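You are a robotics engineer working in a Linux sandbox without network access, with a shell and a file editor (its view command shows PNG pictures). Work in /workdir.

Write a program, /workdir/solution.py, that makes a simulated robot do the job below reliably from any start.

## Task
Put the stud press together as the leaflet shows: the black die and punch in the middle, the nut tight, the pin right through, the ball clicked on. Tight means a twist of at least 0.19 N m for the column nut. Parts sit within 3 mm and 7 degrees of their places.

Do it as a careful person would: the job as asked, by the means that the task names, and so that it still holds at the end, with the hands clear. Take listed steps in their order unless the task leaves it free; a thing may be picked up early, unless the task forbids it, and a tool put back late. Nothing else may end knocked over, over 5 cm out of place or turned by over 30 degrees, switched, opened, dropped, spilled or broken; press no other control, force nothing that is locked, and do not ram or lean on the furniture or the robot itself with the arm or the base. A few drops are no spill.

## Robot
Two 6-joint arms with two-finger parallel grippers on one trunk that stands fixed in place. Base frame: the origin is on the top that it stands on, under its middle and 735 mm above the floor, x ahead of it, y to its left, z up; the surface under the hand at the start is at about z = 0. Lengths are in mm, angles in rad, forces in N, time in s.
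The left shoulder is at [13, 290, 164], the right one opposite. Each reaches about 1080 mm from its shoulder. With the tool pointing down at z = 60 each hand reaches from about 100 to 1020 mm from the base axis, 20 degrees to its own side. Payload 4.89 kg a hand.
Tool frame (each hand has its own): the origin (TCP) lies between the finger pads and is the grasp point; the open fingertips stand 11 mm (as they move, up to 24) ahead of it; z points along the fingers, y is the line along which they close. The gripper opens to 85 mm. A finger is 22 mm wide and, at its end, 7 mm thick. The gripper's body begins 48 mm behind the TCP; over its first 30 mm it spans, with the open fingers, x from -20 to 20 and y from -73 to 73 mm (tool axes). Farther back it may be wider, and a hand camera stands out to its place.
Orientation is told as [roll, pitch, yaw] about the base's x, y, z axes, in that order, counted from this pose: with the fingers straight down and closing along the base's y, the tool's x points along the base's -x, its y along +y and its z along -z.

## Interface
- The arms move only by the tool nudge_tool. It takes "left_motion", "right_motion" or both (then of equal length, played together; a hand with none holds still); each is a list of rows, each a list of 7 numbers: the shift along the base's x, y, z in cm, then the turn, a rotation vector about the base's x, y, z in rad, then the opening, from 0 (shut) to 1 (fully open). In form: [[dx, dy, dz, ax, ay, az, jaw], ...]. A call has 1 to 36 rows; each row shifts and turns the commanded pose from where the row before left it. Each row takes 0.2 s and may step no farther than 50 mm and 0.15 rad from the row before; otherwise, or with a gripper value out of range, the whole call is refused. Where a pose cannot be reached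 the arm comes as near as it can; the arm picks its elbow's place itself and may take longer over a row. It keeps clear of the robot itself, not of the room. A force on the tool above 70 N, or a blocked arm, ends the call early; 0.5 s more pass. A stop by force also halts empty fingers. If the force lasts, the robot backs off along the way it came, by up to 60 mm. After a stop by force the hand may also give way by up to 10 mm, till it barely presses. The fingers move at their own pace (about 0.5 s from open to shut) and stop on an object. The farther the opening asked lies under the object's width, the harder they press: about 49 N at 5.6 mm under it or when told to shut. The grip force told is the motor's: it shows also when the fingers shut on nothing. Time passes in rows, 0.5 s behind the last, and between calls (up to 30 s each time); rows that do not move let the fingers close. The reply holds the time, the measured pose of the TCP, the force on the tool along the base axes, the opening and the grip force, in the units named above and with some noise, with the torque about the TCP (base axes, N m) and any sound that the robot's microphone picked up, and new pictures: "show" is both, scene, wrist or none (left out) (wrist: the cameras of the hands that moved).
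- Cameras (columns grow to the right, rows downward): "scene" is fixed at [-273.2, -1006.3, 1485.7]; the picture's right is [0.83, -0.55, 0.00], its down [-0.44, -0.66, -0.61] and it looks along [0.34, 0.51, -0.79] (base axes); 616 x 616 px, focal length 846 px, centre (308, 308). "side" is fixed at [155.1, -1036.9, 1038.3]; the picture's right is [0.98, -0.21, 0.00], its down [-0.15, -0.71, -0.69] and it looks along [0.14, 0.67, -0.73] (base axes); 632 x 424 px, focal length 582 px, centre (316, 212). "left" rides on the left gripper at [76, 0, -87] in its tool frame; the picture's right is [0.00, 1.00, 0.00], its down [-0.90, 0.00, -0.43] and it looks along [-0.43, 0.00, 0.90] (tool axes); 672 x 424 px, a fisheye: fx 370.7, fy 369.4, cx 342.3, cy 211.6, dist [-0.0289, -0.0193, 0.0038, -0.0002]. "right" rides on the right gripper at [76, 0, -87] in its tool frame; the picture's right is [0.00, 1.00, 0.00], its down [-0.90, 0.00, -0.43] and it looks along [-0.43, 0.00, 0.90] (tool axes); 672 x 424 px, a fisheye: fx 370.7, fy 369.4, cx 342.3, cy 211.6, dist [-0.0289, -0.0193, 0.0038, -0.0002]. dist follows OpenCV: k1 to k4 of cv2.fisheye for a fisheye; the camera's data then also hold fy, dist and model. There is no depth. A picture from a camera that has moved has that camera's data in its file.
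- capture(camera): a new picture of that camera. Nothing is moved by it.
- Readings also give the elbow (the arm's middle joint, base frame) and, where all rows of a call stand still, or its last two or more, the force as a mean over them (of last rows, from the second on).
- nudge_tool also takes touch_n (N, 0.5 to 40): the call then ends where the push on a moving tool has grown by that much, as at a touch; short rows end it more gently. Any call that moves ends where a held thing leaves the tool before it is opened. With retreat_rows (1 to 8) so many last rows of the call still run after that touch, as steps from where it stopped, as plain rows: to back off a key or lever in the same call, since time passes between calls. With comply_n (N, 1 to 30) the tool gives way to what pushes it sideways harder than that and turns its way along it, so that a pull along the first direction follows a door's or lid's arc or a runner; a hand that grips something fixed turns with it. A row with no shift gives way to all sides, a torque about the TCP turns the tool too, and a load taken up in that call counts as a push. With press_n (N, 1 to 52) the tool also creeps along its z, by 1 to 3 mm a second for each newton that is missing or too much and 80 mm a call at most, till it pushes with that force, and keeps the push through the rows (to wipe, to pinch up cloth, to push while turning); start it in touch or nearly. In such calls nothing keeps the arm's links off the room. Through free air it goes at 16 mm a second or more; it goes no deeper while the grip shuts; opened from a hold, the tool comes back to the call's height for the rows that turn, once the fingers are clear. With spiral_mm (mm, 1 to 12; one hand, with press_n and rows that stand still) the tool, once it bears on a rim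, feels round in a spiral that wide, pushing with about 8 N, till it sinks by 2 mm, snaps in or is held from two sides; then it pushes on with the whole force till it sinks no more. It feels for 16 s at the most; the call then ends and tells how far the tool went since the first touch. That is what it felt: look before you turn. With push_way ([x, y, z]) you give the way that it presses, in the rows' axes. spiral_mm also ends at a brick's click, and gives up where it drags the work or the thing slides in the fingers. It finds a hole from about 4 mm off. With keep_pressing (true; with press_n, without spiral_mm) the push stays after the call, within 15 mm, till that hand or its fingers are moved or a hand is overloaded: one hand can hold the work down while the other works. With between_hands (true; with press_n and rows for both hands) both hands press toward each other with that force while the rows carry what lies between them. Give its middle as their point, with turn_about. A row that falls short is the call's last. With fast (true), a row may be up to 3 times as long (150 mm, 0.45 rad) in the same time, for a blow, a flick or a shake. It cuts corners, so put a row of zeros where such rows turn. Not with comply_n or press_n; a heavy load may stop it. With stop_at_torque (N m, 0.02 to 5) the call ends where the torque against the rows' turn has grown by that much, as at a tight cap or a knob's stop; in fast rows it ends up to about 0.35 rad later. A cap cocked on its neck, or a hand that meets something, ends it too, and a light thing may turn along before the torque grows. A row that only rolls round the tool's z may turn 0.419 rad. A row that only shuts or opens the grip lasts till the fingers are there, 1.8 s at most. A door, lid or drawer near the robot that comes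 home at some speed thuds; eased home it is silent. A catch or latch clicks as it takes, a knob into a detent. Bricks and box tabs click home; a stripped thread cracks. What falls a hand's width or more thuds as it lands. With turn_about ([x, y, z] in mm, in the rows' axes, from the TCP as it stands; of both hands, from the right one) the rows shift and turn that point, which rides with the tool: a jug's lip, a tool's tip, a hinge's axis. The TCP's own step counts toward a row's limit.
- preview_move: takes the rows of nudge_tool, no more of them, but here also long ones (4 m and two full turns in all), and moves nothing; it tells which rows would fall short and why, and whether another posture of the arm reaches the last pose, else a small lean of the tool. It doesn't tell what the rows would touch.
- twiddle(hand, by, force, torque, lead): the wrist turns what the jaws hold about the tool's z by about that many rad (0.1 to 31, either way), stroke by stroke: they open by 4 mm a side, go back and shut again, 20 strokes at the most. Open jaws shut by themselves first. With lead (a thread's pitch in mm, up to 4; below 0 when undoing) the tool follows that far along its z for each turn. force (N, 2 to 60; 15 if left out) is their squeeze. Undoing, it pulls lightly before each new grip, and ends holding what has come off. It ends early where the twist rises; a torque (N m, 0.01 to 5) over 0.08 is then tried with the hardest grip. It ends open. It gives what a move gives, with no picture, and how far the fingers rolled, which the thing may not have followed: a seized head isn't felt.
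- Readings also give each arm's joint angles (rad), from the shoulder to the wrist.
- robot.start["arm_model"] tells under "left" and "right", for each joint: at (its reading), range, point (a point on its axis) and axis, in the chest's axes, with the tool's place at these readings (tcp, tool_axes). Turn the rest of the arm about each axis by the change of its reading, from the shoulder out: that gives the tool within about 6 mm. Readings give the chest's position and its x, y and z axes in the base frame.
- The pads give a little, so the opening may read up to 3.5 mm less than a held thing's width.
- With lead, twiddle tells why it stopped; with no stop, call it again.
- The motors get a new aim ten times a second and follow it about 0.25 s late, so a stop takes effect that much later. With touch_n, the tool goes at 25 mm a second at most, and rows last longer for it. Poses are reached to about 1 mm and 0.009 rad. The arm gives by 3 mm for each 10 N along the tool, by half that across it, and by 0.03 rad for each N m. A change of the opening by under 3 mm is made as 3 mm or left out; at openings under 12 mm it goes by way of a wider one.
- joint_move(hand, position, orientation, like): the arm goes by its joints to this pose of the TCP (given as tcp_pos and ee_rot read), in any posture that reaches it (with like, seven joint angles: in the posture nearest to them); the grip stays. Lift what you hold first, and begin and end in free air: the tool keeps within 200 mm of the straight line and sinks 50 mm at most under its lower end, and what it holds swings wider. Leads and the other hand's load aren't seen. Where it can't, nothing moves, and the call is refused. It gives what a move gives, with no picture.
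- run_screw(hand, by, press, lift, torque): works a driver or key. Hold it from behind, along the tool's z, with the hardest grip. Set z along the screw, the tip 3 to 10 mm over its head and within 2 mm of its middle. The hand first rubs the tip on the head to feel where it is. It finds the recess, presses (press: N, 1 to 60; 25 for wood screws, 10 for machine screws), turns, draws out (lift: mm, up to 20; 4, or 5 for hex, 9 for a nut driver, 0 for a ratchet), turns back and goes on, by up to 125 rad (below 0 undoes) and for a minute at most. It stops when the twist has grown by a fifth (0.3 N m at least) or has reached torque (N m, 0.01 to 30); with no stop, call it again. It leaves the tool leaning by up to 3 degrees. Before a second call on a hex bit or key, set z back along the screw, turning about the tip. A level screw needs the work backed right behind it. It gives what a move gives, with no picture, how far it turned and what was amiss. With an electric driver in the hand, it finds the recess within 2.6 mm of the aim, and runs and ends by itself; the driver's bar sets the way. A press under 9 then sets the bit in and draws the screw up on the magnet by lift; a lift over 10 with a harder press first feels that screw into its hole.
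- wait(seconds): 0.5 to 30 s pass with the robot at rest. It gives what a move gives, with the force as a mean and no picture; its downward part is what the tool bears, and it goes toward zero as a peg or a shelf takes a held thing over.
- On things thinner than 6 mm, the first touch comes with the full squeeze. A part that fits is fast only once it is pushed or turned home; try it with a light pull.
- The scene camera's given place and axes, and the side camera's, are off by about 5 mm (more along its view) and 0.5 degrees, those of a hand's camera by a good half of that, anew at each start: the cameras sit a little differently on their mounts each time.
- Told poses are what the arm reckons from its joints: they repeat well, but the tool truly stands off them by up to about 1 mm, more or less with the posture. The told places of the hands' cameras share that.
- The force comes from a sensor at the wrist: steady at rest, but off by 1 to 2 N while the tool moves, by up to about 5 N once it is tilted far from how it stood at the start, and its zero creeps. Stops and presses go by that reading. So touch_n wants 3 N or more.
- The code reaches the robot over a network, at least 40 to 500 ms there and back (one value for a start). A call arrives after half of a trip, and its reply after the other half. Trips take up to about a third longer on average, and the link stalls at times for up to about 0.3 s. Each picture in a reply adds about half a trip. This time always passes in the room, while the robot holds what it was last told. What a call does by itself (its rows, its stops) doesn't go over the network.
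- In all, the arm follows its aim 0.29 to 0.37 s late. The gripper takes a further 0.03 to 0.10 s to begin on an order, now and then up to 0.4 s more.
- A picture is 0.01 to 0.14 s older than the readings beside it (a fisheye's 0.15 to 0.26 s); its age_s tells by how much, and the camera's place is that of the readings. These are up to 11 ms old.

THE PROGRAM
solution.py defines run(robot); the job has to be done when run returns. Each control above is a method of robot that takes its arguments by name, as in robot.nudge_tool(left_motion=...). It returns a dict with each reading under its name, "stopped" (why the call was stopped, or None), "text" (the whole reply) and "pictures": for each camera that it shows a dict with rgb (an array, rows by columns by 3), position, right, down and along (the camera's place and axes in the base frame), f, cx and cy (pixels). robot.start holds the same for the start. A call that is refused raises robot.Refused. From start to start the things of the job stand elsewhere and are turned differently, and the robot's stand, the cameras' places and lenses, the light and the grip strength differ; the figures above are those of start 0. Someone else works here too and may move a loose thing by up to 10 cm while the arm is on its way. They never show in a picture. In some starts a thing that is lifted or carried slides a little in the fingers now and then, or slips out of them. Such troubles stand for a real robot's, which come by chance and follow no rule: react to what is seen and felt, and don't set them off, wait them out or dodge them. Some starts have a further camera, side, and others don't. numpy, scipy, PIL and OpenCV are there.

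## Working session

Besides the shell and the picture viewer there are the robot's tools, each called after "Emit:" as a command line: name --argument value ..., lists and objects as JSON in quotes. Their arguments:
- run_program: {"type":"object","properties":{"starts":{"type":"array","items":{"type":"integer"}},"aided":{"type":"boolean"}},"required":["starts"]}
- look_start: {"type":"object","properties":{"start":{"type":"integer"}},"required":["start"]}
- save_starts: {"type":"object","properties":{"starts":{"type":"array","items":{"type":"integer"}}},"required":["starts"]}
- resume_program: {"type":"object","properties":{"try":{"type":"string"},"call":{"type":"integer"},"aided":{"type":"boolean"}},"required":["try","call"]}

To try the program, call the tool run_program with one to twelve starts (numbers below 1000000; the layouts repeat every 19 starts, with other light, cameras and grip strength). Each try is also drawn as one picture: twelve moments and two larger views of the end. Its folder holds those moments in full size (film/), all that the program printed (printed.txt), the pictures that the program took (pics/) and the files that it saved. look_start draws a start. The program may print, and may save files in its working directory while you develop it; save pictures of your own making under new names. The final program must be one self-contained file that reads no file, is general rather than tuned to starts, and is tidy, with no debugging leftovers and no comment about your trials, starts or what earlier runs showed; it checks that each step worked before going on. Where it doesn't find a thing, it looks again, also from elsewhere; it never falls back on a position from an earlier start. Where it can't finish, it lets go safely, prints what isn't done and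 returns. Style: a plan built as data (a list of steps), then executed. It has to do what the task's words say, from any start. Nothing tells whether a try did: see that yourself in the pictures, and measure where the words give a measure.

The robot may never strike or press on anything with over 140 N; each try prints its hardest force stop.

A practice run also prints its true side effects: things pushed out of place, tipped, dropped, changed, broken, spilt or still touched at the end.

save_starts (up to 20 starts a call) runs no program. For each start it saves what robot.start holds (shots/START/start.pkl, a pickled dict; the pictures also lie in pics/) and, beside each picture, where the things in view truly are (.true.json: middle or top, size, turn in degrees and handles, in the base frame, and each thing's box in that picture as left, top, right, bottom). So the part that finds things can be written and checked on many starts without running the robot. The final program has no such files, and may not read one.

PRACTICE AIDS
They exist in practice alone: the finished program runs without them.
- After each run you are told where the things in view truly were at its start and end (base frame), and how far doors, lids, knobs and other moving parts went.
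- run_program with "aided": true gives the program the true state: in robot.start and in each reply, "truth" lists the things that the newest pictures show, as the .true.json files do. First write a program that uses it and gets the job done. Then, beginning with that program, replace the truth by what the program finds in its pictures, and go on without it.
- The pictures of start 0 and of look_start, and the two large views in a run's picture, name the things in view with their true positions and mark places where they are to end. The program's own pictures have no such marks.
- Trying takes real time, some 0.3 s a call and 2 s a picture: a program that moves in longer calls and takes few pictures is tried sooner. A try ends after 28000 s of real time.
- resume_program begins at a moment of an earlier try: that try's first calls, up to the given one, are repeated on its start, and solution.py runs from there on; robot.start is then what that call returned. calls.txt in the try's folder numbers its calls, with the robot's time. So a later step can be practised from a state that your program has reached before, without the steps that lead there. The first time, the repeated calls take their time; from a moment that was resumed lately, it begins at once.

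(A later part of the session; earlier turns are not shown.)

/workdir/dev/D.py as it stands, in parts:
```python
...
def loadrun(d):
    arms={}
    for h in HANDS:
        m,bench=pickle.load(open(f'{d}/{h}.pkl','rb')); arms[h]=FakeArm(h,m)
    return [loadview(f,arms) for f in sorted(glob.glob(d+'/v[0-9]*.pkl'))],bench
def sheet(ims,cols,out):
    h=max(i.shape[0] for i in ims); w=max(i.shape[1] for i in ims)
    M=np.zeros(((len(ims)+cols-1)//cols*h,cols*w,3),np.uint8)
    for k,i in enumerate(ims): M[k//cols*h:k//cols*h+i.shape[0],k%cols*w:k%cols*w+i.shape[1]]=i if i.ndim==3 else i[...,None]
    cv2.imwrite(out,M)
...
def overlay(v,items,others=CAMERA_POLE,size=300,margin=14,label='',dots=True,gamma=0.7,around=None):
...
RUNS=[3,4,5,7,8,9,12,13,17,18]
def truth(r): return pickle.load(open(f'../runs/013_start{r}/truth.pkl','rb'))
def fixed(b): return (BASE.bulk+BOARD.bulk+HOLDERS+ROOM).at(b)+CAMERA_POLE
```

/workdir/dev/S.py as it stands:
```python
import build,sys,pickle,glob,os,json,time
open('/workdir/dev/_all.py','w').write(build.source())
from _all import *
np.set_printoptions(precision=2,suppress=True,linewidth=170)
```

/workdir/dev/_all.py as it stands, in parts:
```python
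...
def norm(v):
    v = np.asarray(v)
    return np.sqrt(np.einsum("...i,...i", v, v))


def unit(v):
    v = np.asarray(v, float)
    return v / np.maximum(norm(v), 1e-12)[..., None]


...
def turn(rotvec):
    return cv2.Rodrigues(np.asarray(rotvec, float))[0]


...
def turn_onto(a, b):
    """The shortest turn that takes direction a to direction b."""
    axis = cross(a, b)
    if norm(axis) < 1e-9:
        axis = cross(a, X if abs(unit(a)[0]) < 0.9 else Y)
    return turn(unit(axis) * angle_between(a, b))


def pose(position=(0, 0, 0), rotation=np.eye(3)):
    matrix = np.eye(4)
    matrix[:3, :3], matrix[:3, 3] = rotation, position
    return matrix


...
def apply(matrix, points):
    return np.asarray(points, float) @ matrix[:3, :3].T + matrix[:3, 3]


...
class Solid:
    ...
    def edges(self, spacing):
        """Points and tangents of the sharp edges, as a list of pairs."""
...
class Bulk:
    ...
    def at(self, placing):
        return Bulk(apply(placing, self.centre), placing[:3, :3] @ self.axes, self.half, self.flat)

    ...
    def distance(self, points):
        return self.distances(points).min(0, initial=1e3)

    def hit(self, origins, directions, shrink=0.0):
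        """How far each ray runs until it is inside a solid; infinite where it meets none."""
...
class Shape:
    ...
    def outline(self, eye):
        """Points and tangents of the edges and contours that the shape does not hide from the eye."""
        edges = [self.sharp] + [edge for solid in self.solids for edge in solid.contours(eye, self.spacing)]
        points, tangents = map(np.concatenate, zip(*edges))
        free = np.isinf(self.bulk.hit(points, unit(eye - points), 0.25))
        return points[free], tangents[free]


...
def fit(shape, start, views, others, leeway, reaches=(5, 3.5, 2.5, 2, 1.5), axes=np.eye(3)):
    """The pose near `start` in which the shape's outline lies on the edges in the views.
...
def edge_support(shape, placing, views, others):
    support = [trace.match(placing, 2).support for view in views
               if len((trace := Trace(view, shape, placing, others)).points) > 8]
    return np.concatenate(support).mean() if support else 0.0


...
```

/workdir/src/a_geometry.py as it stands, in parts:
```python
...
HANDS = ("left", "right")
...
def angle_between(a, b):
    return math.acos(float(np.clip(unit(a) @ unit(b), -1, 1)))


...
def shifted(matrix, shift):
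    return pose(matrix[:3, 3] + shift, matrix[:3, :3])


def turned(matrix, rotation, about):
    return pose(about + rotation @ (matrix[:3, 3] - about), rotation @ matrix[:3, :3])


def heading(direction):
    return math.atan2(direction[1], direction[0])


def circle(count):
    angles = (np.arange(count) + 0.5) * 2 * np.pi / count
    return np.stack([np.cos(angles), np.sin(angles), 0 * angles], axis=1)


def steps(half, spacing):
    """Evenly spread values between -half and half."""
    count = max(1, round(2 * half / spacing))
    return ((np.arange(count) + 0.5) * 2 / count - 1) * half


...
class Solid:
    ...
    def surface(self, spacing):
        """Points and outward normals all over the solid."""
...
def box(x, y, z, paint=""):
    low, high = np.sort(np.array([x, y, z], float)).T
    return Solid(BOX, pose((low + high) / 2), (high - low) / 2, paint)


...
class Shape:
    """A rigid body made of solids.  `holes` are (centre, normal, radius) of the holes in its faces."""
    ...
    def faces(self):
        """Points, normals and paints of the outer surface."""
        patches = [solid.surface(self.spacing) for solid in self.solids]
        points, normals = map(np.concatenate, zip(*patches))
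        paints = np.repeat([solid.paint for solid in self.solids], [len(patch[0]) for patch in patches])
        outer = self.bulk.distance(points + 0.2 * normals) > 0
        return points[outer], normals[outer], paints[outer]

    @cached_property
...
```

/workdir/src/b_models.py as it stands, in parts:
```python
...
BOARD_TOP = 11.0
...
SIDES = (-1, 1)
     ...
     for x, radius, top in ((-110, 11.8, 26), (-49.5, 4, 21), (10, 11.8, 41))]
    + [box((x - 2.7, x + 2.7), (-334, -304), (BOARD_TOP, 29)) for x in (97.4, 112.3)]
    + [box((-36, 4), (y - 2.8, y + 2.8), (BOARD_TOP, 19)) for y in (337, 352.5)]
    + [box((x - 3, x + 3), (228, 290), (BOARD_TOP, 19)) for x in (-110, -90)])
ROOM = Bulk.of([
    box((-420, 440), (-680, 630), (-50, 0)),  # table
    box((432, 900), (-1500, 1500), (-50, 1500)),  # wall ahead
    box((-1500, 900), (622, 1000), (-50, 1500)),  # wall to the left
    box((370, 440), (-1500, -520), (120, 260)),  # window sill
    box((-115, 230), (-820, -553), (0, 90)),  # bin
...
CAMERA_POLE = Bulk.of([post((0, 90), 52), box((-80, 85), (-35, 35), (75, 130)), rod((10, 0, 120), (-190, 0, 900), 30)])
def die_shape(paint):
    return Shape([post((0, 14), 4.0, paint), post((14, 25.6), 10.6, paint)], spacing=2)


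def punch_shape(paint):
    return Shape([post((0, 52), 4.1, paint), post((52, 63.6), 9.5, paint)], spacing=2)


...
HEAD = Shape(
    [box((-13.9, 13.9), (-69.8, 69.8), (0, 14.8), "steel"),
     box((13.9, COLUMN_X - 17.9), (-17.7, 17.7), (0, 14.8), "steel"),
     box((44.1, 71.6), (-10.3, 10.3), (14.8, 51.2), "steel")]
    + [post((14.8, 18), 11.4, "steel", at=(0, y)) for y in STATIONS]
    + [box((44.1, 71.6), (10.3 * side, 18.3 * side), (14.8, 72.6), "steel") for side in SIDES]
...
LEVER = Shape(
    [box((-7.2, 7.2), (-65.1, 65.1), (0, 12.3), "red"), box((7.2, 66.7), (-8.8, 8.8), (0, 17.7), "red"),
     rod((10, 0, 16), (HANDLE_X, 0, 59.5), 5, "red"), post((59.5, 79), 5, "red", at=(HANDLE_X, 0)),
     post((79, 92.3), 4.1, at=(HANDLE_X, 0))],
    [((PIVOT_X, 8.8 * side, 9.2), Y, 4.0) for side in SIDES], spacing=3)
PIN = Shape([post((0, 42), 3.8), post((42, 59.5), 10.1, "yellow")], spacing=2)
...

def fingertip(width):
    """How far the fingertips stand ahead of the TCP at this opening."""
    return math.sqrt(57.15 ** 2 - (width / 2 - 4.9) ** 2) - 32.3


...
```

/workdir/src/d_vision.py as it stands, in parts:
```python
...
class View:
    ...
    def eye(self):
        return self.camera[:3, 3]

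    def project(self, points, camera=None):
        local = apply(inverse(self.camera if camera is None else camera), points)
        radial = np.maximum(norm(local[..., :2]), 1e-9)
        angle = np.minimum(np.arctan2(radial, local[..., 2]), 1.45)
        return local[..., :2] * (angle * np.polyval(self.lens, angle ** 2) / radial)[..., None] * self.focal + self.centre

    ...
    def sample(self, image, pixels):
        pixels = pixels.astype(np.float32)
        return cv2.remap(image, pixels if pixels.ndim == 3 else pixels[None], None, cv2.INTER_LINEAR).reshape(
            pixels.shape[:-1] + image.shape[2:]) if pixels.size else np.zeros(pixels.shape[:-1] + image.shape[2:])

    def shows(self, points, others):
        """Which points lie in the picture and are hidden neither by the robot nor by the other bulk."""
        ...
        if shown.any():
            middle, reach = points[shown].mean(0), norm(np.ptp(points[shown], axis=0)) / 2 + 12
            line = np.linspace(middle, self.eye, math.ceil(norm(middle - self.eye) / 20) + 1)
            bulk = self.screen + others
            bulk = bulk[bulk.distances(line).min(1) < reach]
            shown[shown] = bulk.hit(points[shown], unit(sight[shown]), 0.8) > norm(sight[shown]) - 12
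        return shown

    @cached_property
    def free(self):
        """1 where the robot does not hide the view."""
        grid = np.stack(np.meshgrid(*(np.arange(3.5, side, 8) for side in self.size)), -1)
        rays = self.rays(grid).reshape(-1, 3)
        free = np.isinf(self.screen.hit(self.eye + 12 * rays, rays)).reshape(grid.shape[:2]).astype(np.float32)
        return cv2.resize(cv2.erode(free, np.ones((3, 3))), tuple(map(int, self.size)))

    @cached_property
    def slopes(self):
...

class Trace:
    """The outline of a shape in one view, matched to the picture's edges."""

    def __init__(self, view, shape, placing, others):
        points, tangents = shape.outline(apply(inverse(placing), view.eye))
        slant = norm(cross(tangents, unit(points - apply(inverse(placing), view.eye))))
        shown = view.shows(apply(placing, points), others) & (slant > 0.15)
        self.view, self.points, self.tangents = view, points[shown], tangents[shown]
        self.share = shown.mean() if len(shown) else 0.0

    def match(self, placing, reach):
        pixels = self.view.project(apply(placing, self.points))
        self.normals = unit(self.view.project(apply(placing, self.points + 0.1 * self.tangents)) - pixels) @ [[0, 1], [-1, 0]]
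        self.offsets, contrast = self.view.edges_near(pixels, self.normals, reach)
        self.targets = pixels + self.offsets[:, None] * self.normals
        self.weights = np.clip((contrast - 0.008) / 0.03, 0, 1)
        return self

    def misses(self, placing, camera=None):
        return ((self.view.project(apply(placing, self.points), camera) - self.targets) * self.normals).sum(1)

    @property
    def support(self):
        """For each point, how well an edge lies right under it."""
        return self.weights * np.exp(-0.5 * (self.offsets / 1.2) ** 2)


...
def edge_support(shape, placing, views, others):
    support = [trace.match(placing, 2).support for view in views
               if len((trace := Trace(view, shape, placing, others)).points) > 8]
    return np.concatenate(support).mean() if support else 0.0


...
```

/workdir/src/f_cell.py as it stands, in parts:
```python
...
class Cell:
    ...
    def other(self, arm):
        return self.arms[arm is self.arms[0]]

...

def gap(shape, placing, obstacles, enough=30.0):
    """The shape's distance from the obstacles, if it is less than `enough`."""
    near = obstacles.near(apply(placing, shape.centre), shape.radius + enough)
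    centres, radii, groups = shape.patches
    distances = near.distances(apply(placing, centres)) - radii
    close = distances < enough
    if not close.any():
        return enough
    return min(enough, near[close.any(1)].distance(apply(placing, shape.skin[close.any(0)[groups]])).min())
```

View /workdir/tmp/a.png

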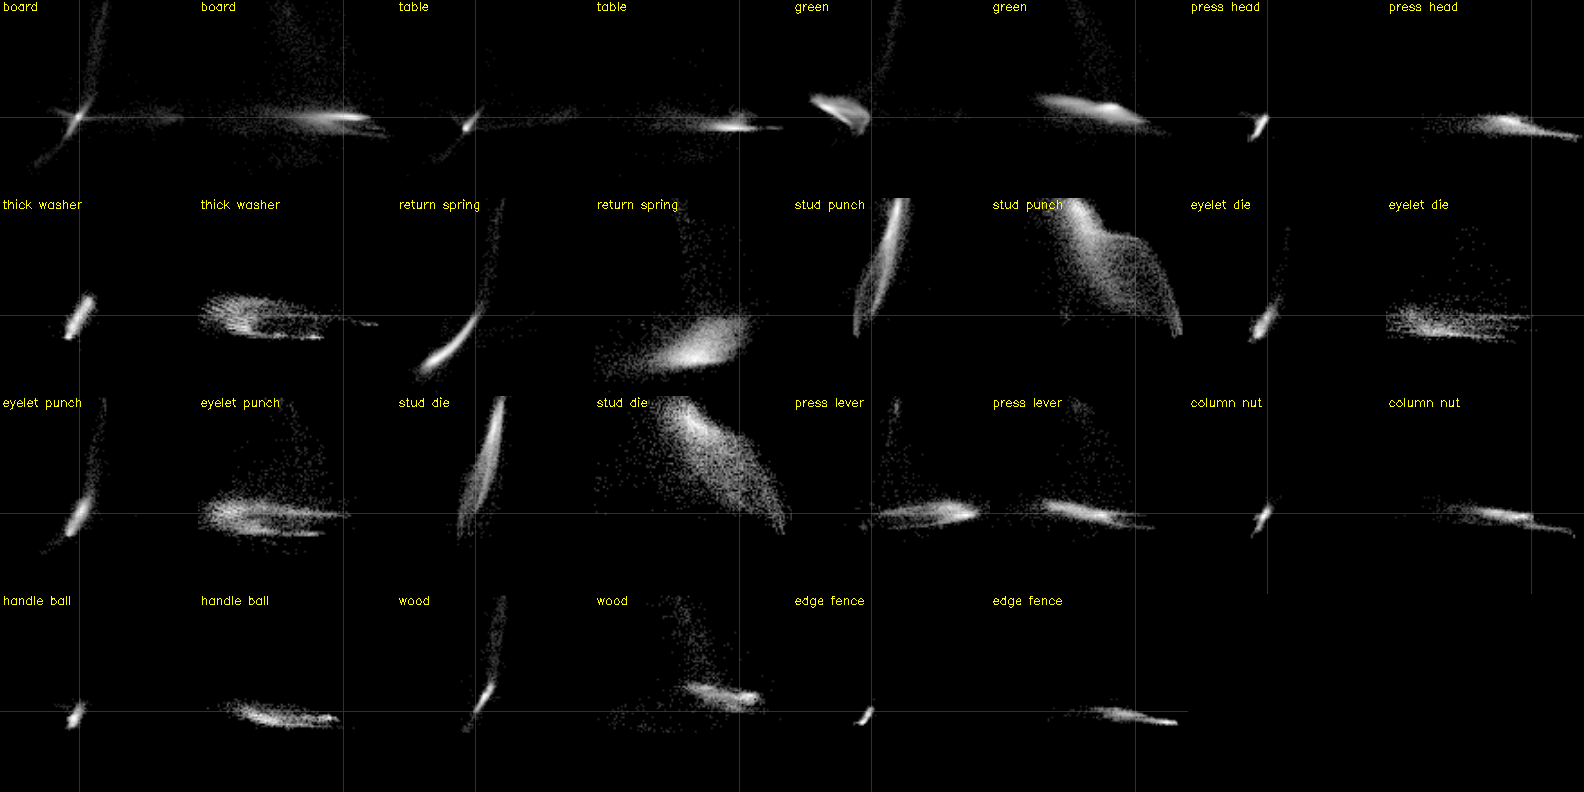

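```bash
cd /workdir/dev; python3 - <<'E'
from D import *
from scipy.spatial import ConvexHull
for n,sh in (('head',HEAD),('lever',LEVER),('pin',PIN),('punch',punch_shape('a')),('die',die_shape('a'))):
    vol=np.array([np.prod(s.half)*(8 if s.form==0 else 2*np.pi) for s in sh.solids]); com=vol@np.array([s.frame[:3,3] for s in sh.solids])/vol.sum()
    H=ConvexHull(sh.skin); out=[]
    for e in H.equations:
        p=com-(e[:3]@com+e[3])*e[:3]
        if (H.equations[:,:3]@p+H.equations[:,3]).max()<0.05 and not any(o@-e[:3]>0.985 or (n in('pin','punch','die') and abs(o[2]+e[2])<0.03) for o in out): out.append(-e[:3])
    print(n,com,np.round(out,2).tolist())
E
cd /workdir; cat > src/e_finder.py <<'E'
# ---------------------------------------------------------------- finding things

def ramp(values, low, high):
    return np.clip((values - low) / (high - low), 0, 1)


def paint_share(colours, paint):
    """How likely each of these colours (log RGB, with the board's at 0) is that paint."""
    red, green, blue = np.moveaxis(colours, -1, 0)
    warm, yellow = red - green, green - blue
    if paint == "green":
        return ramp(yellow - warm, 0.1, 0.25) * ramp(-warm, 0.1, 0.2)
    if paint == "blue":
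        return ramp(-yellow, 0.2, 0.32) * ramp(-warm, 0.1, 0.2)
    if paint == "yellow":
        return np.maximum(ramp(yellow, 0.28, 0.5), 0.6 * ramp(red, 0.35, 0.5) * ramp(yellow, -0.1, 0.1))
    if paint == "red":
        return ramp(warm - 0.25 * yellow, 0.2, 0.4)
    neutral = ramp(np.maximum(abs(warm + 0.04), abs(yellow + 0.06)), 0.36, 0.22)
    return neutral * (ramp(green, -0.5, -0.95) if paint == "black" else ramp(green, -1.05, -0.7))


class Volume:
    """What the views agree on in each cell of a box: level edges with their direction, and paints."""

    def __init__(self, views, low, high, cell, paints):
        self.low, self.pitch = np.array(low, float), np.array([cell, cell, 2 * cell])
        self.counts = np.ceil((high - self.low) / self.pitch / [4, 4, 1]).astype(int) * [4, 4, 1]
        self.strides = np.array([1, self.counts[0], self.counts[0] * self.counts[1]])
        size = tuple(map(int, self.counts[:2]))
        sparse = [np.arange(1.5, count, 4) for count in size]
        floor = self.low + np.stack([*np.meshgrid(*sparse), np.zeros((len(sparse[1]), len(sparse[0])))], -1) * cell
        sums = np.zeros((3 + len(paints), *self.counts[::-1]), np.float32)
        for view in views:
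            blur = max(0.7, 0.45 * cell * view.focal[0] / max(view.eye[2], norm(view.eye - floor).min()))
            image = np.dstack([view.colours(blur), view.free])
            for level, layer in enumerate(np.moveaxis(sums, 1, 0)):
                pixels = cv2.resize(view.project(floor + Z * level * self.pitch[2]).astype(np.float32), size)
                flat = view.sample(image, pixels)
                weight = cv2.erode(flat[..., 3], np.ones((3, 3)))
                left, top, width, height = cv2.boundingRect((weight > 0).astype(np.uint8))
                if min(width, height) < 3:
                    continue
                window = np.s_[top:top + height, left:left + width]
                colours = np.ascontiguousarray(flat[window][..., :3])
                along, across = (cv2.Sobel(colours, cv2.CV_32F, *order, scale=1 / 8) for order in ((1, 0), (0, 1)))
                a, b, c = (np.einsum("...i,...i", *pair) for pair in ((along, along), (across, across), (along, across)))
                shares = [paint_share(colours, paint) for paint in paints]
                for total, term in zip(layer, [1, (a - b) / (a + b + 0.003), 2 * c / (a + b + 0.003), *shares]):
                    total[window] += weight[window] * term
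        sums[1:] /= np.maximum(sums[0], 1.7)
        self.edges, self.paints = sums[1:3].reshape(2, -1), dict(zip(paints, sums[3:].reshape(len(paints), -1)))

    def mask(self, bulk):
        """Blank the cells at and near these solids."""
        strong = np.flatnonzero(np.maximum(np.hypot(*self.edges), max_of(self.paints)) > 0.15)
        for chunk in np.array_split(strong, len(strong) // 4000 + 1):
            inside = chunk[bulk.distance(self.place(chunk)) < 2.5]
            for values in (*self.edges, *self.paints.values()):
                values[inside] = 0

    def place(self, cells):
        return self.low + np.asarray(cells)[..., None] // self.strides % self.counts * self.pitch

    def search(self, shape, paint, up, headings, heights):
        """The best (merit, pose) for each heading, with the shape's `up` up and its lowest point within `heights`."""
        tilt = turn_onto(up, Z)
        template = Template(shape, paint, tuple(unit(up)))
        coloured = paint in self.paints
        evidence = self.paints[paint] if coloured else np.hypot(*self.edges)
        anchor = template.painted[0] if coloured else template.edges[0]
        first, last = np.clip(np.round((np.add(heights, anchor[2] - template.foot) - self.low[2]) / self.pitch[2]), 0, None).astype(int)
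        starts = first * self.strides[2] + np.flatnonzero(evidence[first * self.strides[2]:(last + 1) * self.strides[2]] > 0.3)
        for angle in headings if len(starts) else ():
            spin, cells, merit = turn(Z * angle), starts, 0.0

            def read(values, points):
                offsets = np.round((points - anchor) @ spin.T / self.pitch).astype(int) @ self.strides
                return values.take(cells[:, None] + offsets, mode="clip")

            for chunk, keep in ((np.s_[:2], 0.25), (np.s_[2:8], 0.2), (np.s_[8:20], 0.2), (np.s_[20:], 1)):
                directions = 2 * (template.directions[chunk] + angle)
                merit = merit - sum(read(values, template.edges[chunk]) @ (wave(directions) * template.level[chunk])
                                    for values, wave in zip(self.edges, (np.cos, np.sin)))
                if coloured:
                    merit = merit + (read(evidence, template.painted[chunk]) - 0.6 * read(evidence, template.halo[chunk])).sum(1)
                best = np.argsort(-merit)[:max(150, int(keep * len(cells)))]
                cells, merit = cells[best], merit[best]
            places = self.place(cells)
            while len(merit) and merit[0] > 0.1 * Template.COUNT:
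                yield merit[0] / Template.COUNT, pose(places[0] - spin @ anchor, spin @ tilt)
                apart = norm((places - places[0])[:, :2]) > 12
                places, merit = places[apart], merit[apart]


def max_of(paints):
    return np.max([*paints.values()], axis=0) if paints else 0


@lru_cache(maxsize=None)
class Template:
    """Samples of a shape as seen from above: on its edges, on its paint and just beside it."""
    COUNT = 60

    def __init__(self, shape, paint, up):
        tilt, pick = turn_onto(up, Z), np.random.default_rng(0).permutation

        def some(count):
            return np.resize(pick(count), self.COUNT)

        points, tangents = (values @ tilt.T for values in shape.outline(shape.centre + 2000 * np.array(up)))
        level = np.flatnonzero(abs(tangents[:, 2]) < 0.8)
        level = level[some(len(level))]
        self.edges, self.directions = points[level], np.arctan2(tangents[level, 1], tangents[level, 0])
        self.level = norm(tangents[level, :2])
        points, normals, paints = shape.faces
        painted = points[paints == paint] - 1.5 * normals[paints == paint]
        self.painted = painted[some(len(painted))] @ tilt.T
        self.painted[0] = self.painted[(shape.bulk.distance(self.painted @ tilt) - 0.02 * self.painted[:, 2]).argmin()]
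        halo = points + 6 * normals
        halo = halo[np.isinf(shape.bulk.hit(halo + 200 * np.array(up), -np.array([up]), -4))]
        self.halo, self.foot = halo[some(len(halo))] @ tilt.T, (shape.skin @ up).min()


def paint_support(shape, paint, placing, views, others):
    """How much of the shape's visible paint the views show where it should be."""
    points, normals, paints = shape.faces
    stride = max(1, (paints == paint).sum() // 150)
    points, normals = apply(placing, points[paints == paint][::stride]), normals[paints == paint][::stride] @ placing[:3, :3].T
    shares = []
    for view in views:
        facing = points[(normals * unit(view.eye - points)).sum(1) > 0.3]
        shown = facing[view.shows(facing, others + shape.bulk.at(placing))]
        shares.append(paint_share(view.shade(view.sample(view.soft, view.project(shown))), paint))
    shares = np.concatenate(shares)
    return shares.mean() if len(shares) else 0.0
E
python3 - <<'E'
p='/workdir/src/d_vision.py'; s=open(p).read()
s=s.replace('''    @cached_property
    def slopes(self):''','''    def shade(self, rgb):
        """Log colours, counted from the board's."""
        return np.log((rgb + np.float32(8)) / np.float32(self.arm.tint + 8))

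    def colours(self, blur):
        return self.shade(cv2.GaussianBlur(self.rgb.astype(np.float32), (0, 0), blur))

    @cached_property
    def soft(self):
        return cv2.GaussianBlur(self.rgb, (0, 0), 1)

    @cached_property
    def slopes(self):''')
open(p,'w').write(s)
p='/workdir/src/b_models.py'; s=open(p).read()
for a in ('"steel"','"white"'): s=s.replace(a,'"grey"')
open(p,'w').write(s)
E
```

```text
head [55.11  0.   22.1 ] [[-0.04, 0.77, -0.64], [-0.04, -0.77, -0.64], [-1.0, -0.0, -0.0], [-0.41, -0.91, -0.0], [-0.0, -0.0, -1.0], [0.0, -0.0, 1.0], [-0.41, 0.91, 0.0], [0.7, 0.0, -0.71]]
lever [12.42  0.   13.21] [[-0.5, -0.59, -0.63], [0.44, 0.76, -0.47], [-0.5, 0.59, -0.63], [0.44, -0.76, -0.47], [0.94, -0.0, 0.35], [-0.69, -0.73, -0.0], [-0.65, -0.0, -0.76], [-0.69, 0.73, 0.0], [-1.0, -0.0, -0.0], [0.0, 0.0, 1.0]]
pin [ 0.    0.   43.21] [[-0.49, -0.86, 0.15], [-0.38, -0.92, -0.0], [0.0, 0.0, 1.0], [-0.0, -0.0, -1.0]]
punch [ 0.    0.   43.33] [[-0.67, 0.74, 0.1], [0.0, 0.0, 1.0], [0.0, 0.0, -1.0]]
die [ 0.    0.   17.92] [[0.68, 0.6, 0.43], [0.89, 0.46, 0.0], [-0.0, -0.0, 1.0], [-0.0, -0.0, -1.0]]
```

```bash
cd /workdir; python3 - <<'E'
p='/workdir/src/e_finder.py'; s=open(p).read()
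a=s.index('    def mask(self'); b=s.index('    def place(self'); s=s[:a]+s[b:]
a=s.index('def max_of'); b=s.index('@lru_cache(maxsize=None)\nclass Template'); s=s[:a]+s[b:]
s=s.replace('''        starts = first * self.strides[2] + np.flatnonzero(evidence[first * self.strides[2]:(last + 1) * self.strides[2]] > 0.3)
''','''        band = np.s_[first * self.strides[2]:(last + 1) * self.strides[2]]
        starts = band.start + np.flatnonzero((evidence[band] if coloured else np.hypot(*self.edges[:, band])) > 0.3)
''').replace("evidence = self.paints[paint] if coloured else np.hypot(*self.edges)\n","evidence = self.paints.get(paint)\n")
s=s.replace('''                best = np.argsort(-merit)[:max(150, int(keep * len(cells)))]
''','''                count = min(len(cells), max(150, int(keep * len(cells))))
                best = np.argpartition(-merit, count - 1)[:count]
''').replace('''            places = self.place(cells)
            while len(merit) and merit[0] > 0.1 * Template.COUNT:''','''            places, merit = self.place(cells[np.argsort(-merit)]), -np.sort(-merit)
            for _ in range(30 if len(headings) == 1 else 5):
                if not len(merit):
                    break''')
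s+='''

def best_views(views, point, others, count=4):
    """The nearest few of the views that show the point, from directions well apart."""
    costs = {view: norm(view.eye - point) / 200 + norm(view.project(point) - view.centre) / 400
             for view in views if view.shows(point[None], others)[0]}
    chosen = []
    while costs and len(chosen) < count:
        chosen.append(min(costs, key=costs.get))
        costs = {view: cost + 2 * max(0, 0.6 - angle_between(view.eye - point, chosen[-1].eye - point))
                 for view, cost in costs.items() if view is not chosen[-1]}
    return chosen


def likeness(kind, placing, views, others):
    """From 0 to 1, how well the views show a part of this kind in this pose."""
    return edge_support(kind.shape, placing, views, others) * math.sqrt(paint_support(kind.shape, kind.paint, placing, views, others))


def identify(wanted, views, low, high, others, cell, fallen=False):
    """Finds parts of the wanted kinds in a box; gives a list of (likeness, kind, pose), the surest first."""
    volume = Volume(views, low, high, cell, sorted({kind.paint for kind in wanted} - {"grey"}))
    finds = []
    for kind in dict.fromkeys(wanted):
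        guesses = []
        for up in kind.rests + kind.falls * fallen:
            count = 1 if kind.round and abs(up[2]) == 1 else max(16, round(np.pi * kind.shape.radius / cell))
            guesses += volume.search(kind.shape, kind.paint, up, steps(np.pi, 2 * np.pi / count), (-2, high[2] if fallen else 21))
        tried = []
        for merit, guess in sorted(guesses, key=lambda guess: -guess[0])[:600]:
            centre = apply(guess, kind.shape.centre)
            near = [other for other in tried if norm(apply(other, kind.shape.centre) - centre) < 0.5 * kind.shape.radius + 6]
            if len(near) >= 4 or any(kind.apart(guess, other) < 0.35 * kind.shape.radius + 4 for other in near):
                continue
            if not -7 < gap(kind.shape, guess, others) < 9:
                continue
            tried.append(guess)
            chosen = best_views(views, apply(guess, kind.shape.centre), others[:0])
            if len(chosen) > 1:
                placing = fit(kind.shape, guess, chosen, others, (3, 3, 3, *[0.12] * 3), np.array([2, 1.5, 1, 0.8]) * (6 - cell) * 0.7)
                loose = max(0, abs(gap(kind.shape, placing, others)) - 2)
                finds.append((likeness(kind, placing, chosen, others) - 0.04 * loose, kind, placing, merit))
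            if len(tried) >= 4 + 4 * wanted.count(kind):
                break
    chosen, wanted = [], list(wanted)
    for find in sorted(finds, key=lambda find: -find[0] - 0.002 * min(find[1].shape.radius, 40)):
        score, kind, placing = find[:3]
        if kind in wanted and all(gap(kind.shape, placing, other[1].shape.bulk.at(other[2])) > -2.5 for other in chosen):
            chosen.append(find)
            wanted.remove(kind)
    identify.finds = finds
    return chosen
'''
open(p,'w').write(s)
p='/workdir/src/f_cell.py'; s=open(p).read()
a=s.index('def gap('); g=s[a:]; s=s[:a].rstrip()+'\n'; open(p,'w').write(s)
open('/workdir/src/a_geometry.py','a').write('\n\n'+g)
p='/workdir/src/b_models.py'; s=open(p).read()
s=s.replace('''def fingertip(''','''def leaning(*angles):
    """Directions that lean from z by these angles."""
    return [(math.sin(angle), 0, math.cos(angle)) for angle in angles]


def half_turn(axis, about):
    return turned(np.eye(4), turn(np.pi * axis), np.array(about, float))


@dataclass(eq=False)
class Kind:
    """A sort of part.  `rests` and `falls` are its directions that may point up: as laid out, and after a fall."""
    name: str
    shape: Shape
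    paint: str
    rests: list
    falls: list
    round: bool = True  # it is the same however it is turned about its z
    twins: tuple = ()  # other turns that leave it the same

    def apart(self, one, other):
        """How far points of the part lie from each other in these two poses."""
        probes = self.shape.centre + self.shape.radius * (np.array([Z, -Z]) if self.round else np.array([X, -X, Y, -Y, Z]))
        return min(norm(apply(one, probes) - apply(other @ twin, probes)).max() for twin in (np.eye(4), *self.twins))


UP, OVER = (0, 0, 1), (0, 0, -1)
BRASS_DIE, BLACK_DIE = (Kind(f"{name} die", die_shape(paint), paint, [UP, *leaning(1.12, 1.57)], [OVER])
                        for name, paint in (("brass", "yellow"), ("black", "black")))
BRASS_PUNCH, BLACK_PUNCH = (Kind(f"{name} punch", punch_shape(paint), paint, [UP, *leaning(1.47)], [OVER, *leaning(1.25, 1.7)])
                            for name, paint in (("brass", "yellow"), ("black", "black")))
FENCE = Kind("fence", FENCE_SHAPE, "grey", [UP, (0, 0.12, 1), (1, 0, 0), (1, 0.12, 0)], [(0, 0.3, 1), (1, 0.3, 0)], False,
             (half_turn(X, (0, 0, 16.75)), half_turn(Y, (0, 0, 16.75)), half_turn(Z, (0, 0, 0))))
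HEAD = Kind("head", HEAD_SHAPE, "grey", [UP],
            [OVER, (-1, 0, 0), (0.7, 0, -0.7), *((x, y * side, z) for side in SIDES for x, y, z in ((0, 0.77, -0.64), (-0.41, 0.91, 0))),
             *map(tuple, Z + 0.13 * circle(6))], False)
WASHER = Kind("washer", WASHER_SHAPE, "black", [UP, *leaning(0.4)], leaning(0.8, 1.57), twins=(half_turn(X, (0, 0, 3.2)),))
NUT = Kind("nut", NUT_SHAPE, "grey", [UP, *leaning(0.33, 0.63, 0.94, 1.57)], [], twins=(half_turn(X, (0, 0, 7.35)),))
SPRING = Kind("spring", SPRING_SHAPE, "blue", [UP, *leaning(1.57)], leaning(0.5, 1.05), twins=(half_turn(X, (0, 0, 11.7)),))
LEVER = Kind("lever", LEVER_SHAPE, "red", [UP, *map(tuple, Z + 0.25 * circle(6))],
             [(0.94, 0, 0.35), (-0.65, 0, -0.76), (-1, 0, 0), *((x, y * side, z) for side in SIDES for x, y, z in (
                 (-0.5, 0.59, -0.63), (0.44, 0.76, -0.47), (-0.69, 0.73, 0)))], False)
PIN = Kind("pin", PIN_SHAPE, "yellow", leaning(1.57, 1.42), [OVER, *leaning(1.15, 1.9)])
KNOB = Kind("ball", KNOB_SHAPE, "black", [UP], [])


def fingertip(''')
for n in ('FENCE','HEAD','WASHER','NUT','SPRING','LEVER','PIN','KNOB'): s=s.replace(f'\n{n} = Shape(',f'\n{n}_SHAPE = Shape(')
open(p,'w').write(s)
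E
cd dev; cat >> D.py <<'E'
KINDS={'stud die':BRASS_DIE,'eyelet die':BLACK_DIE,'stud punch':BRASS_PUNCH,'eyelet punch':BLACK_PUNCH,'return spring':SPRING,'column nut':NUT,'thick washer':WASHER,'handle ball':KNOB,'press head':HEAD,'press lever':LEVER,'edge fence':FENCE,'pivot pin':PIN}
def prep(r):
    vs,b=loadrun(f'../runs/013_start{r}'); F=fixed(b)
    g=apply(b,np.array([(x,y,11) for x in range(-130,180,15) for y in range(-400,400,15)]))
    for h in HANDS:
        m=[v for v in vs if v.arm.name==h and 'base' in v.name]
        m[0].arm.tint=np.median(np.concatenate([v.sample(v.rgb,v.project(g[v.shows(g,F)])) for v in m]),0)
    for v in vs: v.screen=v.screen+ROOM[1:].at(b)+CAMERA_POLE
    return vs,b,F
def judge(finds,T):
    out=[]
    for t in T:
        k=KINDS[t['name']]; c=[(norm(apply(f[2],k.shape.centre)-t['centre']),i) for i,f in enumerate(finds) if f[1] is k]
        if not c: out.append((k.name,None)); continue
        d,i=min(c); f=finds[i]; tilt=math.degrees(angle_between(f[2][:3,2],Z))
        if k.twins: tilt=min(tilt,180-tilt)
        dy=0
        if not k.round and t['tilt']<45: m=180 if k is FENCE else 360; dy=(math.degrees(heading(f[2][:3,0]))-90-t['yaw']+m/2)%m-m/2
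        out.append((k.name,d,0 if k is KNOB else tilt-t['tilt'],dy,f[0],f,t))
    return out
E
cat > t10.py <<'E'
from D import *
for r in map(int,sys.argv[1:]) if sys.argv[1:] else RUNS:
    vs,b,F=prep(r); T=truth(r); sv=[v for v in vs if 'survey' in v.name]; t=time.time()
    finds=identify([KINDS[t['name']] for t in T],sv,apply(b,(-280,-545,0)),apply(b,(370,590,100)),F,2.5)
    J=judge(finds,T); print(r,round(time.time()-t,1),' '.join(f'{j[0]}:none' if j[1] is None else (f'{j[4]:.2f}' if j[1]<4 and abs(j[2])<12 and abs(j[3])<4 else f'[{j[0]} d{j[1]:.0f} t{j[2]:.0f} y{j[3]:.0f} s{j[4]:.2f}]') for j in J),flush=True)
E
python3 t10.py 3 7
```

```text
3 11.2 [fence d17 t0 y0 s0.65] 0.69 0.70 0.81 0.72 [brass punch d15 t9 y0 s-0.03] 0.82 0.66 0.79 [brass die d166 t69 y0 s0.77] 0.66 [brass punch d75 t9 y0 s-0.03] 0.74 0.79 0.81 0.91
7 10.8 [fence d4 t-14 y0 s0.70] 0.63 0.74 0.64 [spring d401 t3 y0 s0.63] [brass punch d18 t7 y0 s0.07] [black die d6 t53 y0 s0.61] 0.60 0.74 0.65 [spring d7 t3 y0 s0.63] 0.62 0.72 0.70 [nut d321 t3 y0 s0.57] 0.82
```

```bash
cd /workdir; python3 - <<'E'
p='/workdir/src/b_models.py'; s=open(p).read()
s=s.replace('''

UP, OVER''','''
    def misfit(self, placing, others):
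        """How far the part would float over the others or stick in them; a stem may stand in a hole."""
        skin = self.shape.skin[::3]
        distances = others.near(apply(placing, self.shape.centre), self.shape.radius + 30).distance(apply(placing, skin))
        return max(0, distances.min(), -distances[(norm(skin[:, :2]) > 5) | (not self.round)].min())


UP, OVER''')
open(p,'w').write(s)
p='/workdir/src/e_finder.py'; s=open(p).read()
s=s.replace("if not -7 < gap(kind.shape, guess, others) < 9:","if kind.misfit(guess, others) > 8:")
s=s.replace("loose = max(0, abs(gap(kind.shape, placing, others)) - 2)","loose = max(0, kind.misfit(placing, others) - 2)")
s=s.replace('''        level = level[some(len(level))]
''','''        odds = rarity(tangents[level])
        level = np.random.default_rng(0).choice(level, self.COUNT, len(level) < self.COUNT, odds / odds.sum())
''')
open(p,'w').write(s)
p='/workdir/src/d_vision.py'; s=open(p).read()
s=s.replace('''class Trace:''','''def rarity(tangents):
    """Weights that let the few edges across a long part count against the many along it."""
    spread = tangents.T @ tangents / len(tangents)
    return 1 / (0.1 + np.einsum("ij,jk,ik->i", tangents, spread, tangents))


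class Trace:''')
s=s.replace('''    support = [trace.match(placing, 2).support for view in views
               if len((trace := Trace(view, shape, placing, others)).points) > 8]
    return np.concatenate(support).mean() if support else 0.0''','''    traces = [trace.match(placing, 2) for view in views if len((trace := Trace(view, shape, placing, others)).points) > 8]
    if not traces:
        return 0.0
    return np.average(np.concatenate([trace.support for trace in traces]),
                      weights=rarity(np.concatenate([trace.tangents for trace in traces])))''')
open(p,'w').write(s)
E
cd dev; cat > t10.py <<'E'
from D import *
ims=[]
for r in map(int,sys.argv[1:]) if sys.argv[1:] else RUNS:
    vs,b,F=prep(r); T=truth(r); sv=[v for v in vs if 'survey' in v.name]; t=time.time()
    finds=identify([KINDS[t['name']] for t in T],sv,apply(b,(-280,-545,0)),apply(b,(370,590,100)),F,2.5)
    J=judge(finds,T); good=lambda j:j[1]<4 and abs(j[2])<12 and abs(j[3])<4
    print(r,round(time.time()-t,1),'min %.2f'%min(j[4] for j in J if j[1] is not None and good(j)),' '.join(f'{j[0]}:none' if j[1] is None else f'[{j[0]} d{j[1]:.0f} t{j[2]:.0f} y{j[3]:.0f} s{j[4]:.2f}]' for j in J if j[1] is None or not good(j)),flush=True)
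    for f in finds:
        if not any(j[1] is not None and j[5] is f and good(j) for j in J):
            for v in best_views(sv,apply(f[2],f[1].shape.centre),F[:0])[:2]: ims.append(overlay(v,[(f[1].shape,f[2])],F,160,10,f'{r} {f[1].name} {f[0]:.2f}'))
if ims: sheet(ims[:50],10,'../tmp/a.png')
E
python3 t10.py
```

```text
3 11.4 min 0.53 [fence d37 t0 y-0 s0.39] [lever d5 t7 y1 s0.51]
4 11.2 min 0.49 [head d5 t4 y-0 s0.39] [nut d134 t6 y0 s0.39]
5 10.9 min 0.43 
7 11.3 min 0.59 [brass die d10 t-55 y0 s0.67] [spring d7 t3 y0 s0.62]
8 11.6 min 0.53 [spring d8 t3 y0 s0.54] [brass punch d4 t5 y0 s0.68]
9 10.5 min 0.61 [brass punch d7 t13 y0 s0.52] [nut d154 t-22 y0 s0.36]
12 9.7 min 0.60 [lever d9 t-7 y1 s0.55]
13 9.7 min 0.62 [brass punch d70 t68 y0 s0.63]
17 10.7 min 0.54 
18 10.0 min 0.56 [spring d49 t3 y0 s0.56]
```

View /workdir/tmp/a.png

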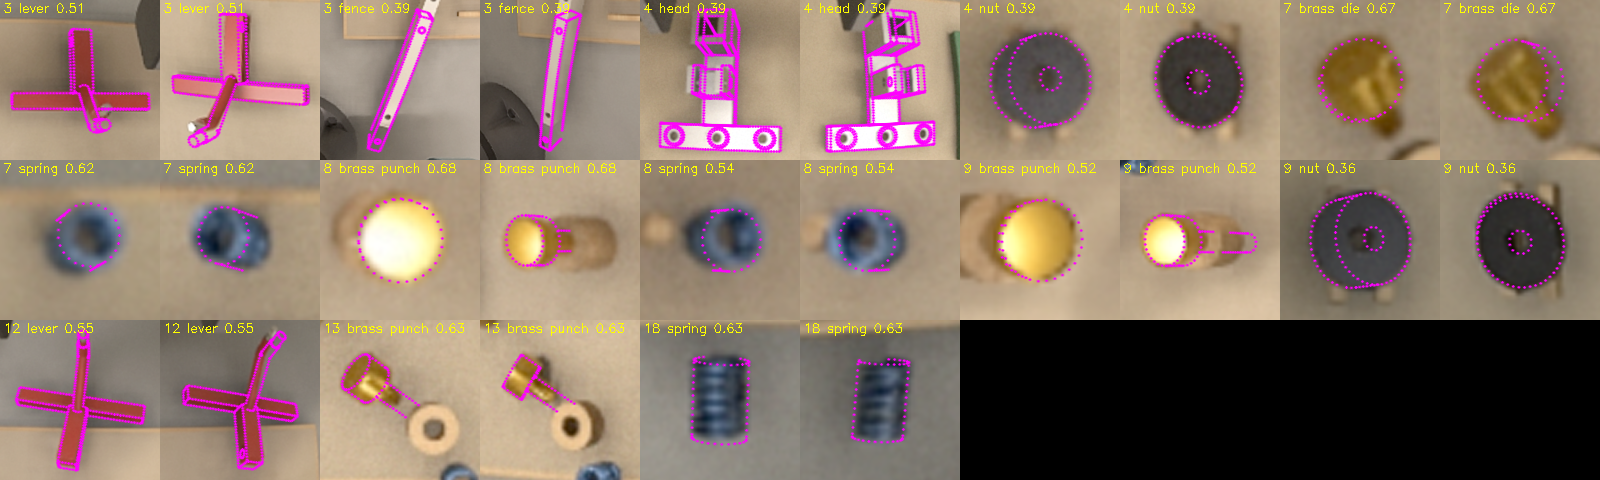

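```bash
cd /workdir; python3 - <<'E'
p='/workdir/src/b_models.py'; s=open(p).read()
a=s.index('    def misfit('); b=s.index('\n\nUP, OVER')
s=s[:a]+'''    @cached_property
    def probes(self):
        """Points of the skin, and whether each lies on a stem thin enough to stand in a hole."""
        points = self.shape.skin[::1 + len(self.shape.skin) // 700]
        return points, (norm(points[:, :2]) < 5) & self.round

    def gaps(self, placing, others):
        points, thin = self.probes
        others = others.near(apply(placing, self.shape.centre), self.shape.radius + 15)
        distances = others.distances(apply(placing, points))
        distances[np.ix_(~others.flat[:, 0, 0], thin)] = 1e3
        return distances.min(0, initial=30)

    def misfit(self, placing, others):
        """How far the part, in this pose, would be from resting on the others without tipping."""
        gaps = self.gaps(placing, others)
        feet = apply(placing, self.probes[0][gaps < max(gaps.min(), 0) + 3]) - apply(placing, self.probes[0].mean(0))
        return abs(gaps.min()) + 0.3 * max(0, -(feet @ circle(12).T).max(0).min() - 2)
'''+s[b:]
s=s.replace('''        probes = self.shape.centre + self.shape.radius * (np.array([Z, -Z]) if self.round else np.array([X, -X, Y, -Y, Z]))
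        return min(norm(apply(one, probes) - apply(other @ twin, probes)).max() for''','''        ends = self.shape.centre + self.shape.radius * (np.array([Z, -Z]) if self.round else np.array([X, -X, Y, -Y, Z]))
        return min(norm(apply(one, ends) - apply(other @ twin, ends)).max() for''')
s=s.replace('''for x in (97.4, 112.3)]''','''for x in (97.4, 112.3)]
    + [box((100, 110), (-334, -304), (BOARD_TOP, 23))]''')
open(p,'w').write(s)
p='/workdir/src/a_geometry.py'; s=open(p).read()
s=s.replace('''        """Points, normals and paints of the outer surface."""''','''        """Points and normals of the outer surface, and the number of the solid that each lies on."""''')
s=s.replace("paints = np.repeat([solid.paint for solid in self.solids], [len(patch[0]) for patch in patches])","owners = np.repeat(range(len(patches)), [len(patch[0]) for patch in patches])").replace("normals[outer], paints[outer]\n",'''normals[outer], owners[outer]

    def painted(self, paint):
        """The faces of the solids in this paint."""
        chosen = np.array([solid.paint == paint for solid in self.solids])[self.faces[2]]
        return [values[chosen] for values in self.faces]
''')
open(p,'w').write(s)
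p='/workdir/src/e_finder.py'; s=open(p).read()
s=s.replace('''        points, normals, paints = shape.faces
        painted = points[paints == paint] - 1.5 * normals[paints == paint]
''','''        points, normals, _ = shape.painted(paint)
        painted = points - 1.5 * normals
''')
a=s.index('    points, normals, paints = shape.faces\n    stride'); b=s.index('\n\ndef best_views')
s=s[:a]+'''    faces = shape.painted(paint)
    points, normals, owners = (values[::1 + len(values) // 200] for values in faces)
    points, normals = apply(placing, points), normals @ placing[:3, :3].T
    seen, sums = np.zeros((2, len(shape.solids)))
    for view in views:
        shown = (normals * unit(view.eye - points)).sum(1) > 0.3
        shown[shown] = view.shows(points[shown], others + shape.bulk.at(placing))
        np.add.at(seen, owners[shown], 1)
        np.add.at(sums, owners[shown], paint_share(view.shade(view.sample(view.soft, view.project(points[shown]))), paint))
    return math.exp(np.average(np.log((sums + 0.1) / (seen + 0.1)), weights=np.minimum(seen, 15))) if seen.any() else 0.0
'''+s[b:]
a=s.index('        tried = []\n'); b=s.index('    chosen, wanted = [], list(wanted)')
s=s[:a]+'''        rested = []
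        for merit, guess in sorted(guesses, key=lambda guess: -guess[0])[:500]:
            sunk = kind.gaps(guess, others).min()
            if abs(sunk) < 11:
                guess = shifted(guess, -Z * sunk)
                rested.append((merit - 0.02 * abs(sunk) - 0.06 * kind.misfit(guess, others), guess))
            if len(rested) > 60 * wanted.count(kind) + 60:
                break
        tried = []
        for merit, guess in sorted(rested, key=lambda guess: -guess[0]):
            centre = apply(guess, kind.shape.centre)
            near = [other for other in tried if norm(apply(other, kind.shape.centre) - centre) < 0.5 * kind.shape.radius + 6]
            if len(near) >= 4 or any(kind.apart(guess, other) < 0.15 * kind.shape.radius + 6 for other in near):
                continue
            tried.append(guess)
            chosen = best_views(views, centre, others[:0])
            if len(chosen) > 1:
                placing = fit(kind.shape, guess, chosen, others, (3, 3, 1, *[0.08] * 3), np.array([2, 1.5, 1, 0.8]) * (6 - cell) * 0.7)
                loose = max(0, kind.misfit(placing, others) - 1.5)
                finds.append((likeness(kind, placing, chosen, others) - 0.03 * loose, kind, placing, merit))
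            if len(tried) >= 4 + 4 * wanted.count(kind):
                break
'''+s[b:]
s=s.replace("if kind in wanted and all(gap(kind.shape, placing, other[1].shape.bulk.at(other[2])) > -2.5 for other in chosen):",
"inner = apply(placing, kind.shape.faces[0][::5] - 2.5 * kind.shape.faces[1][::5])\n        if kind in wanted and all(other[1].shape.bulk.at(other[2]).distance(inner).min() > -1.5 for other in chosen):")
open(p,'w').write(s)
E
cd dev; python3 t10.py
```

```text
3 12.3 min 0.54 
4 10.5 min 0.50 [lever d5 t-5 y0 s0.57]
5 10.6 min 0.35 
7 10.7 min 0.58 [fence d3 t-12 y0 s0.65]
8 12.0 min 0.53 
9 11.8 min 0.60 [brass punch d4 t7 y0 s0.57] nut:none
12 10.8 min 0.55 [lever d11 t-8 y1 s0.49]
13 10.6 min 0.60 
17 11.1 min 0.50 
18 10.4 min 0.50 
```

```bash
cd /workdir/dev; cat > t11.py <<'E'
from D import *
# close-range identification on the saved close views
ims=[]; stats={}
only=[a for a in sys.argv[1:] if not a.isdigit()]
for r in [int(a) for a in sys.argv[1:] if a.isdigit()] or RUNS:
    vs,b,F=prep(r); T=truth(r); cv=[v for v in vs if 'survey' not in v.name and 'base' not in v.name]; t0=time.time(); line=''
    for t in T:
        k=KINDS[t['name']]; c=np.array(t['centre'])
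        if only and k.name.split()[-1] not in only: continue
        mine=[v for v in cv if t['name'].replace(' ','_') in v.name and norm(v.project(c)-[342,167])<22][:2]
        if (r,k.name) in((7,'head'),) or (r==12 and c[1]==-450): continue
        w=np.array([1,1,0])*(k.shape.radius+35)
        finds=identify([k],mine,(c-w)*[1,1,0],(c+w)*[1,1,0]+Z*(2*min(k.shape.radius,40)+32),F,1.5 if k.shape.radius<50 else 2)
        j=judge(finds,[t])[0]
        if j[1] is None: line+=f' {k.name}:none({len(mine)})'; f=(0,k,pose(c-k.shape.centre))
        else:
            f=j[5]; stats.setdefault(k.name,[]).append([*(apply(f[2],k.shape.centre)-c),j[2],j[3],j[4]])
            if j[1]<2.5 and abs(j[2])<6 and abs(j[3])<2 and j[4]>0.4: continue
            line+=f' [{j[0]} d{j[1]:.0f} t{j[2]:.0f} y{j[3]:.0f} s{j[4]:.2f}]'
        ims+=[overlay(v,[(k.shape,f[2])],F,200,10,f'{r} {k.name} {f[0]:.2f}',j[1] is not None) for v in mine]
    print(r,round(time.time()-t0,1),line,flush=True)
for n,s in stats.items(): s=np.array(s); print(n,len(s),'med',np.median(s,0),'mad',1.48*np.median(abs(s-np.median(s,0)),0),'min',s[:,5].min().round(2))
if ims: sheet(ims[:40],8,'../tmp/a.png')
E
python3 t11.py
```

```text
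Traceback (most recent call last):
  File "/workdir/dev/t11.py", line 13, in <module>
    finds=identify([k],mine,(c-w)*[1,1,0],(c+w)*[1,1,0]+Z*(2*min(k.shape.radius,40)+32),F,1.5 if k.shape.radius<50 else 2)
  File "/workdir/dev/_all.py", line 972, in identify
    volume = Volume(views, low, high, cell, sorted({kind.paint for kind in wanted} - {"grey"}))
  File "/workdir/dev/_all.py", line 873, in __init__
    self.edges, self.paints = sums[1:3].reshape(2, -1), dict(zip(paints, sums[3:].reshape(len(paints), -1)))
                                                                         ~~~~~~~~~~~~~~~~^^^^^^^^^^^^^^^^^
ValueError: cannot reshape array of size 0 into shape (0,newaxis)
```

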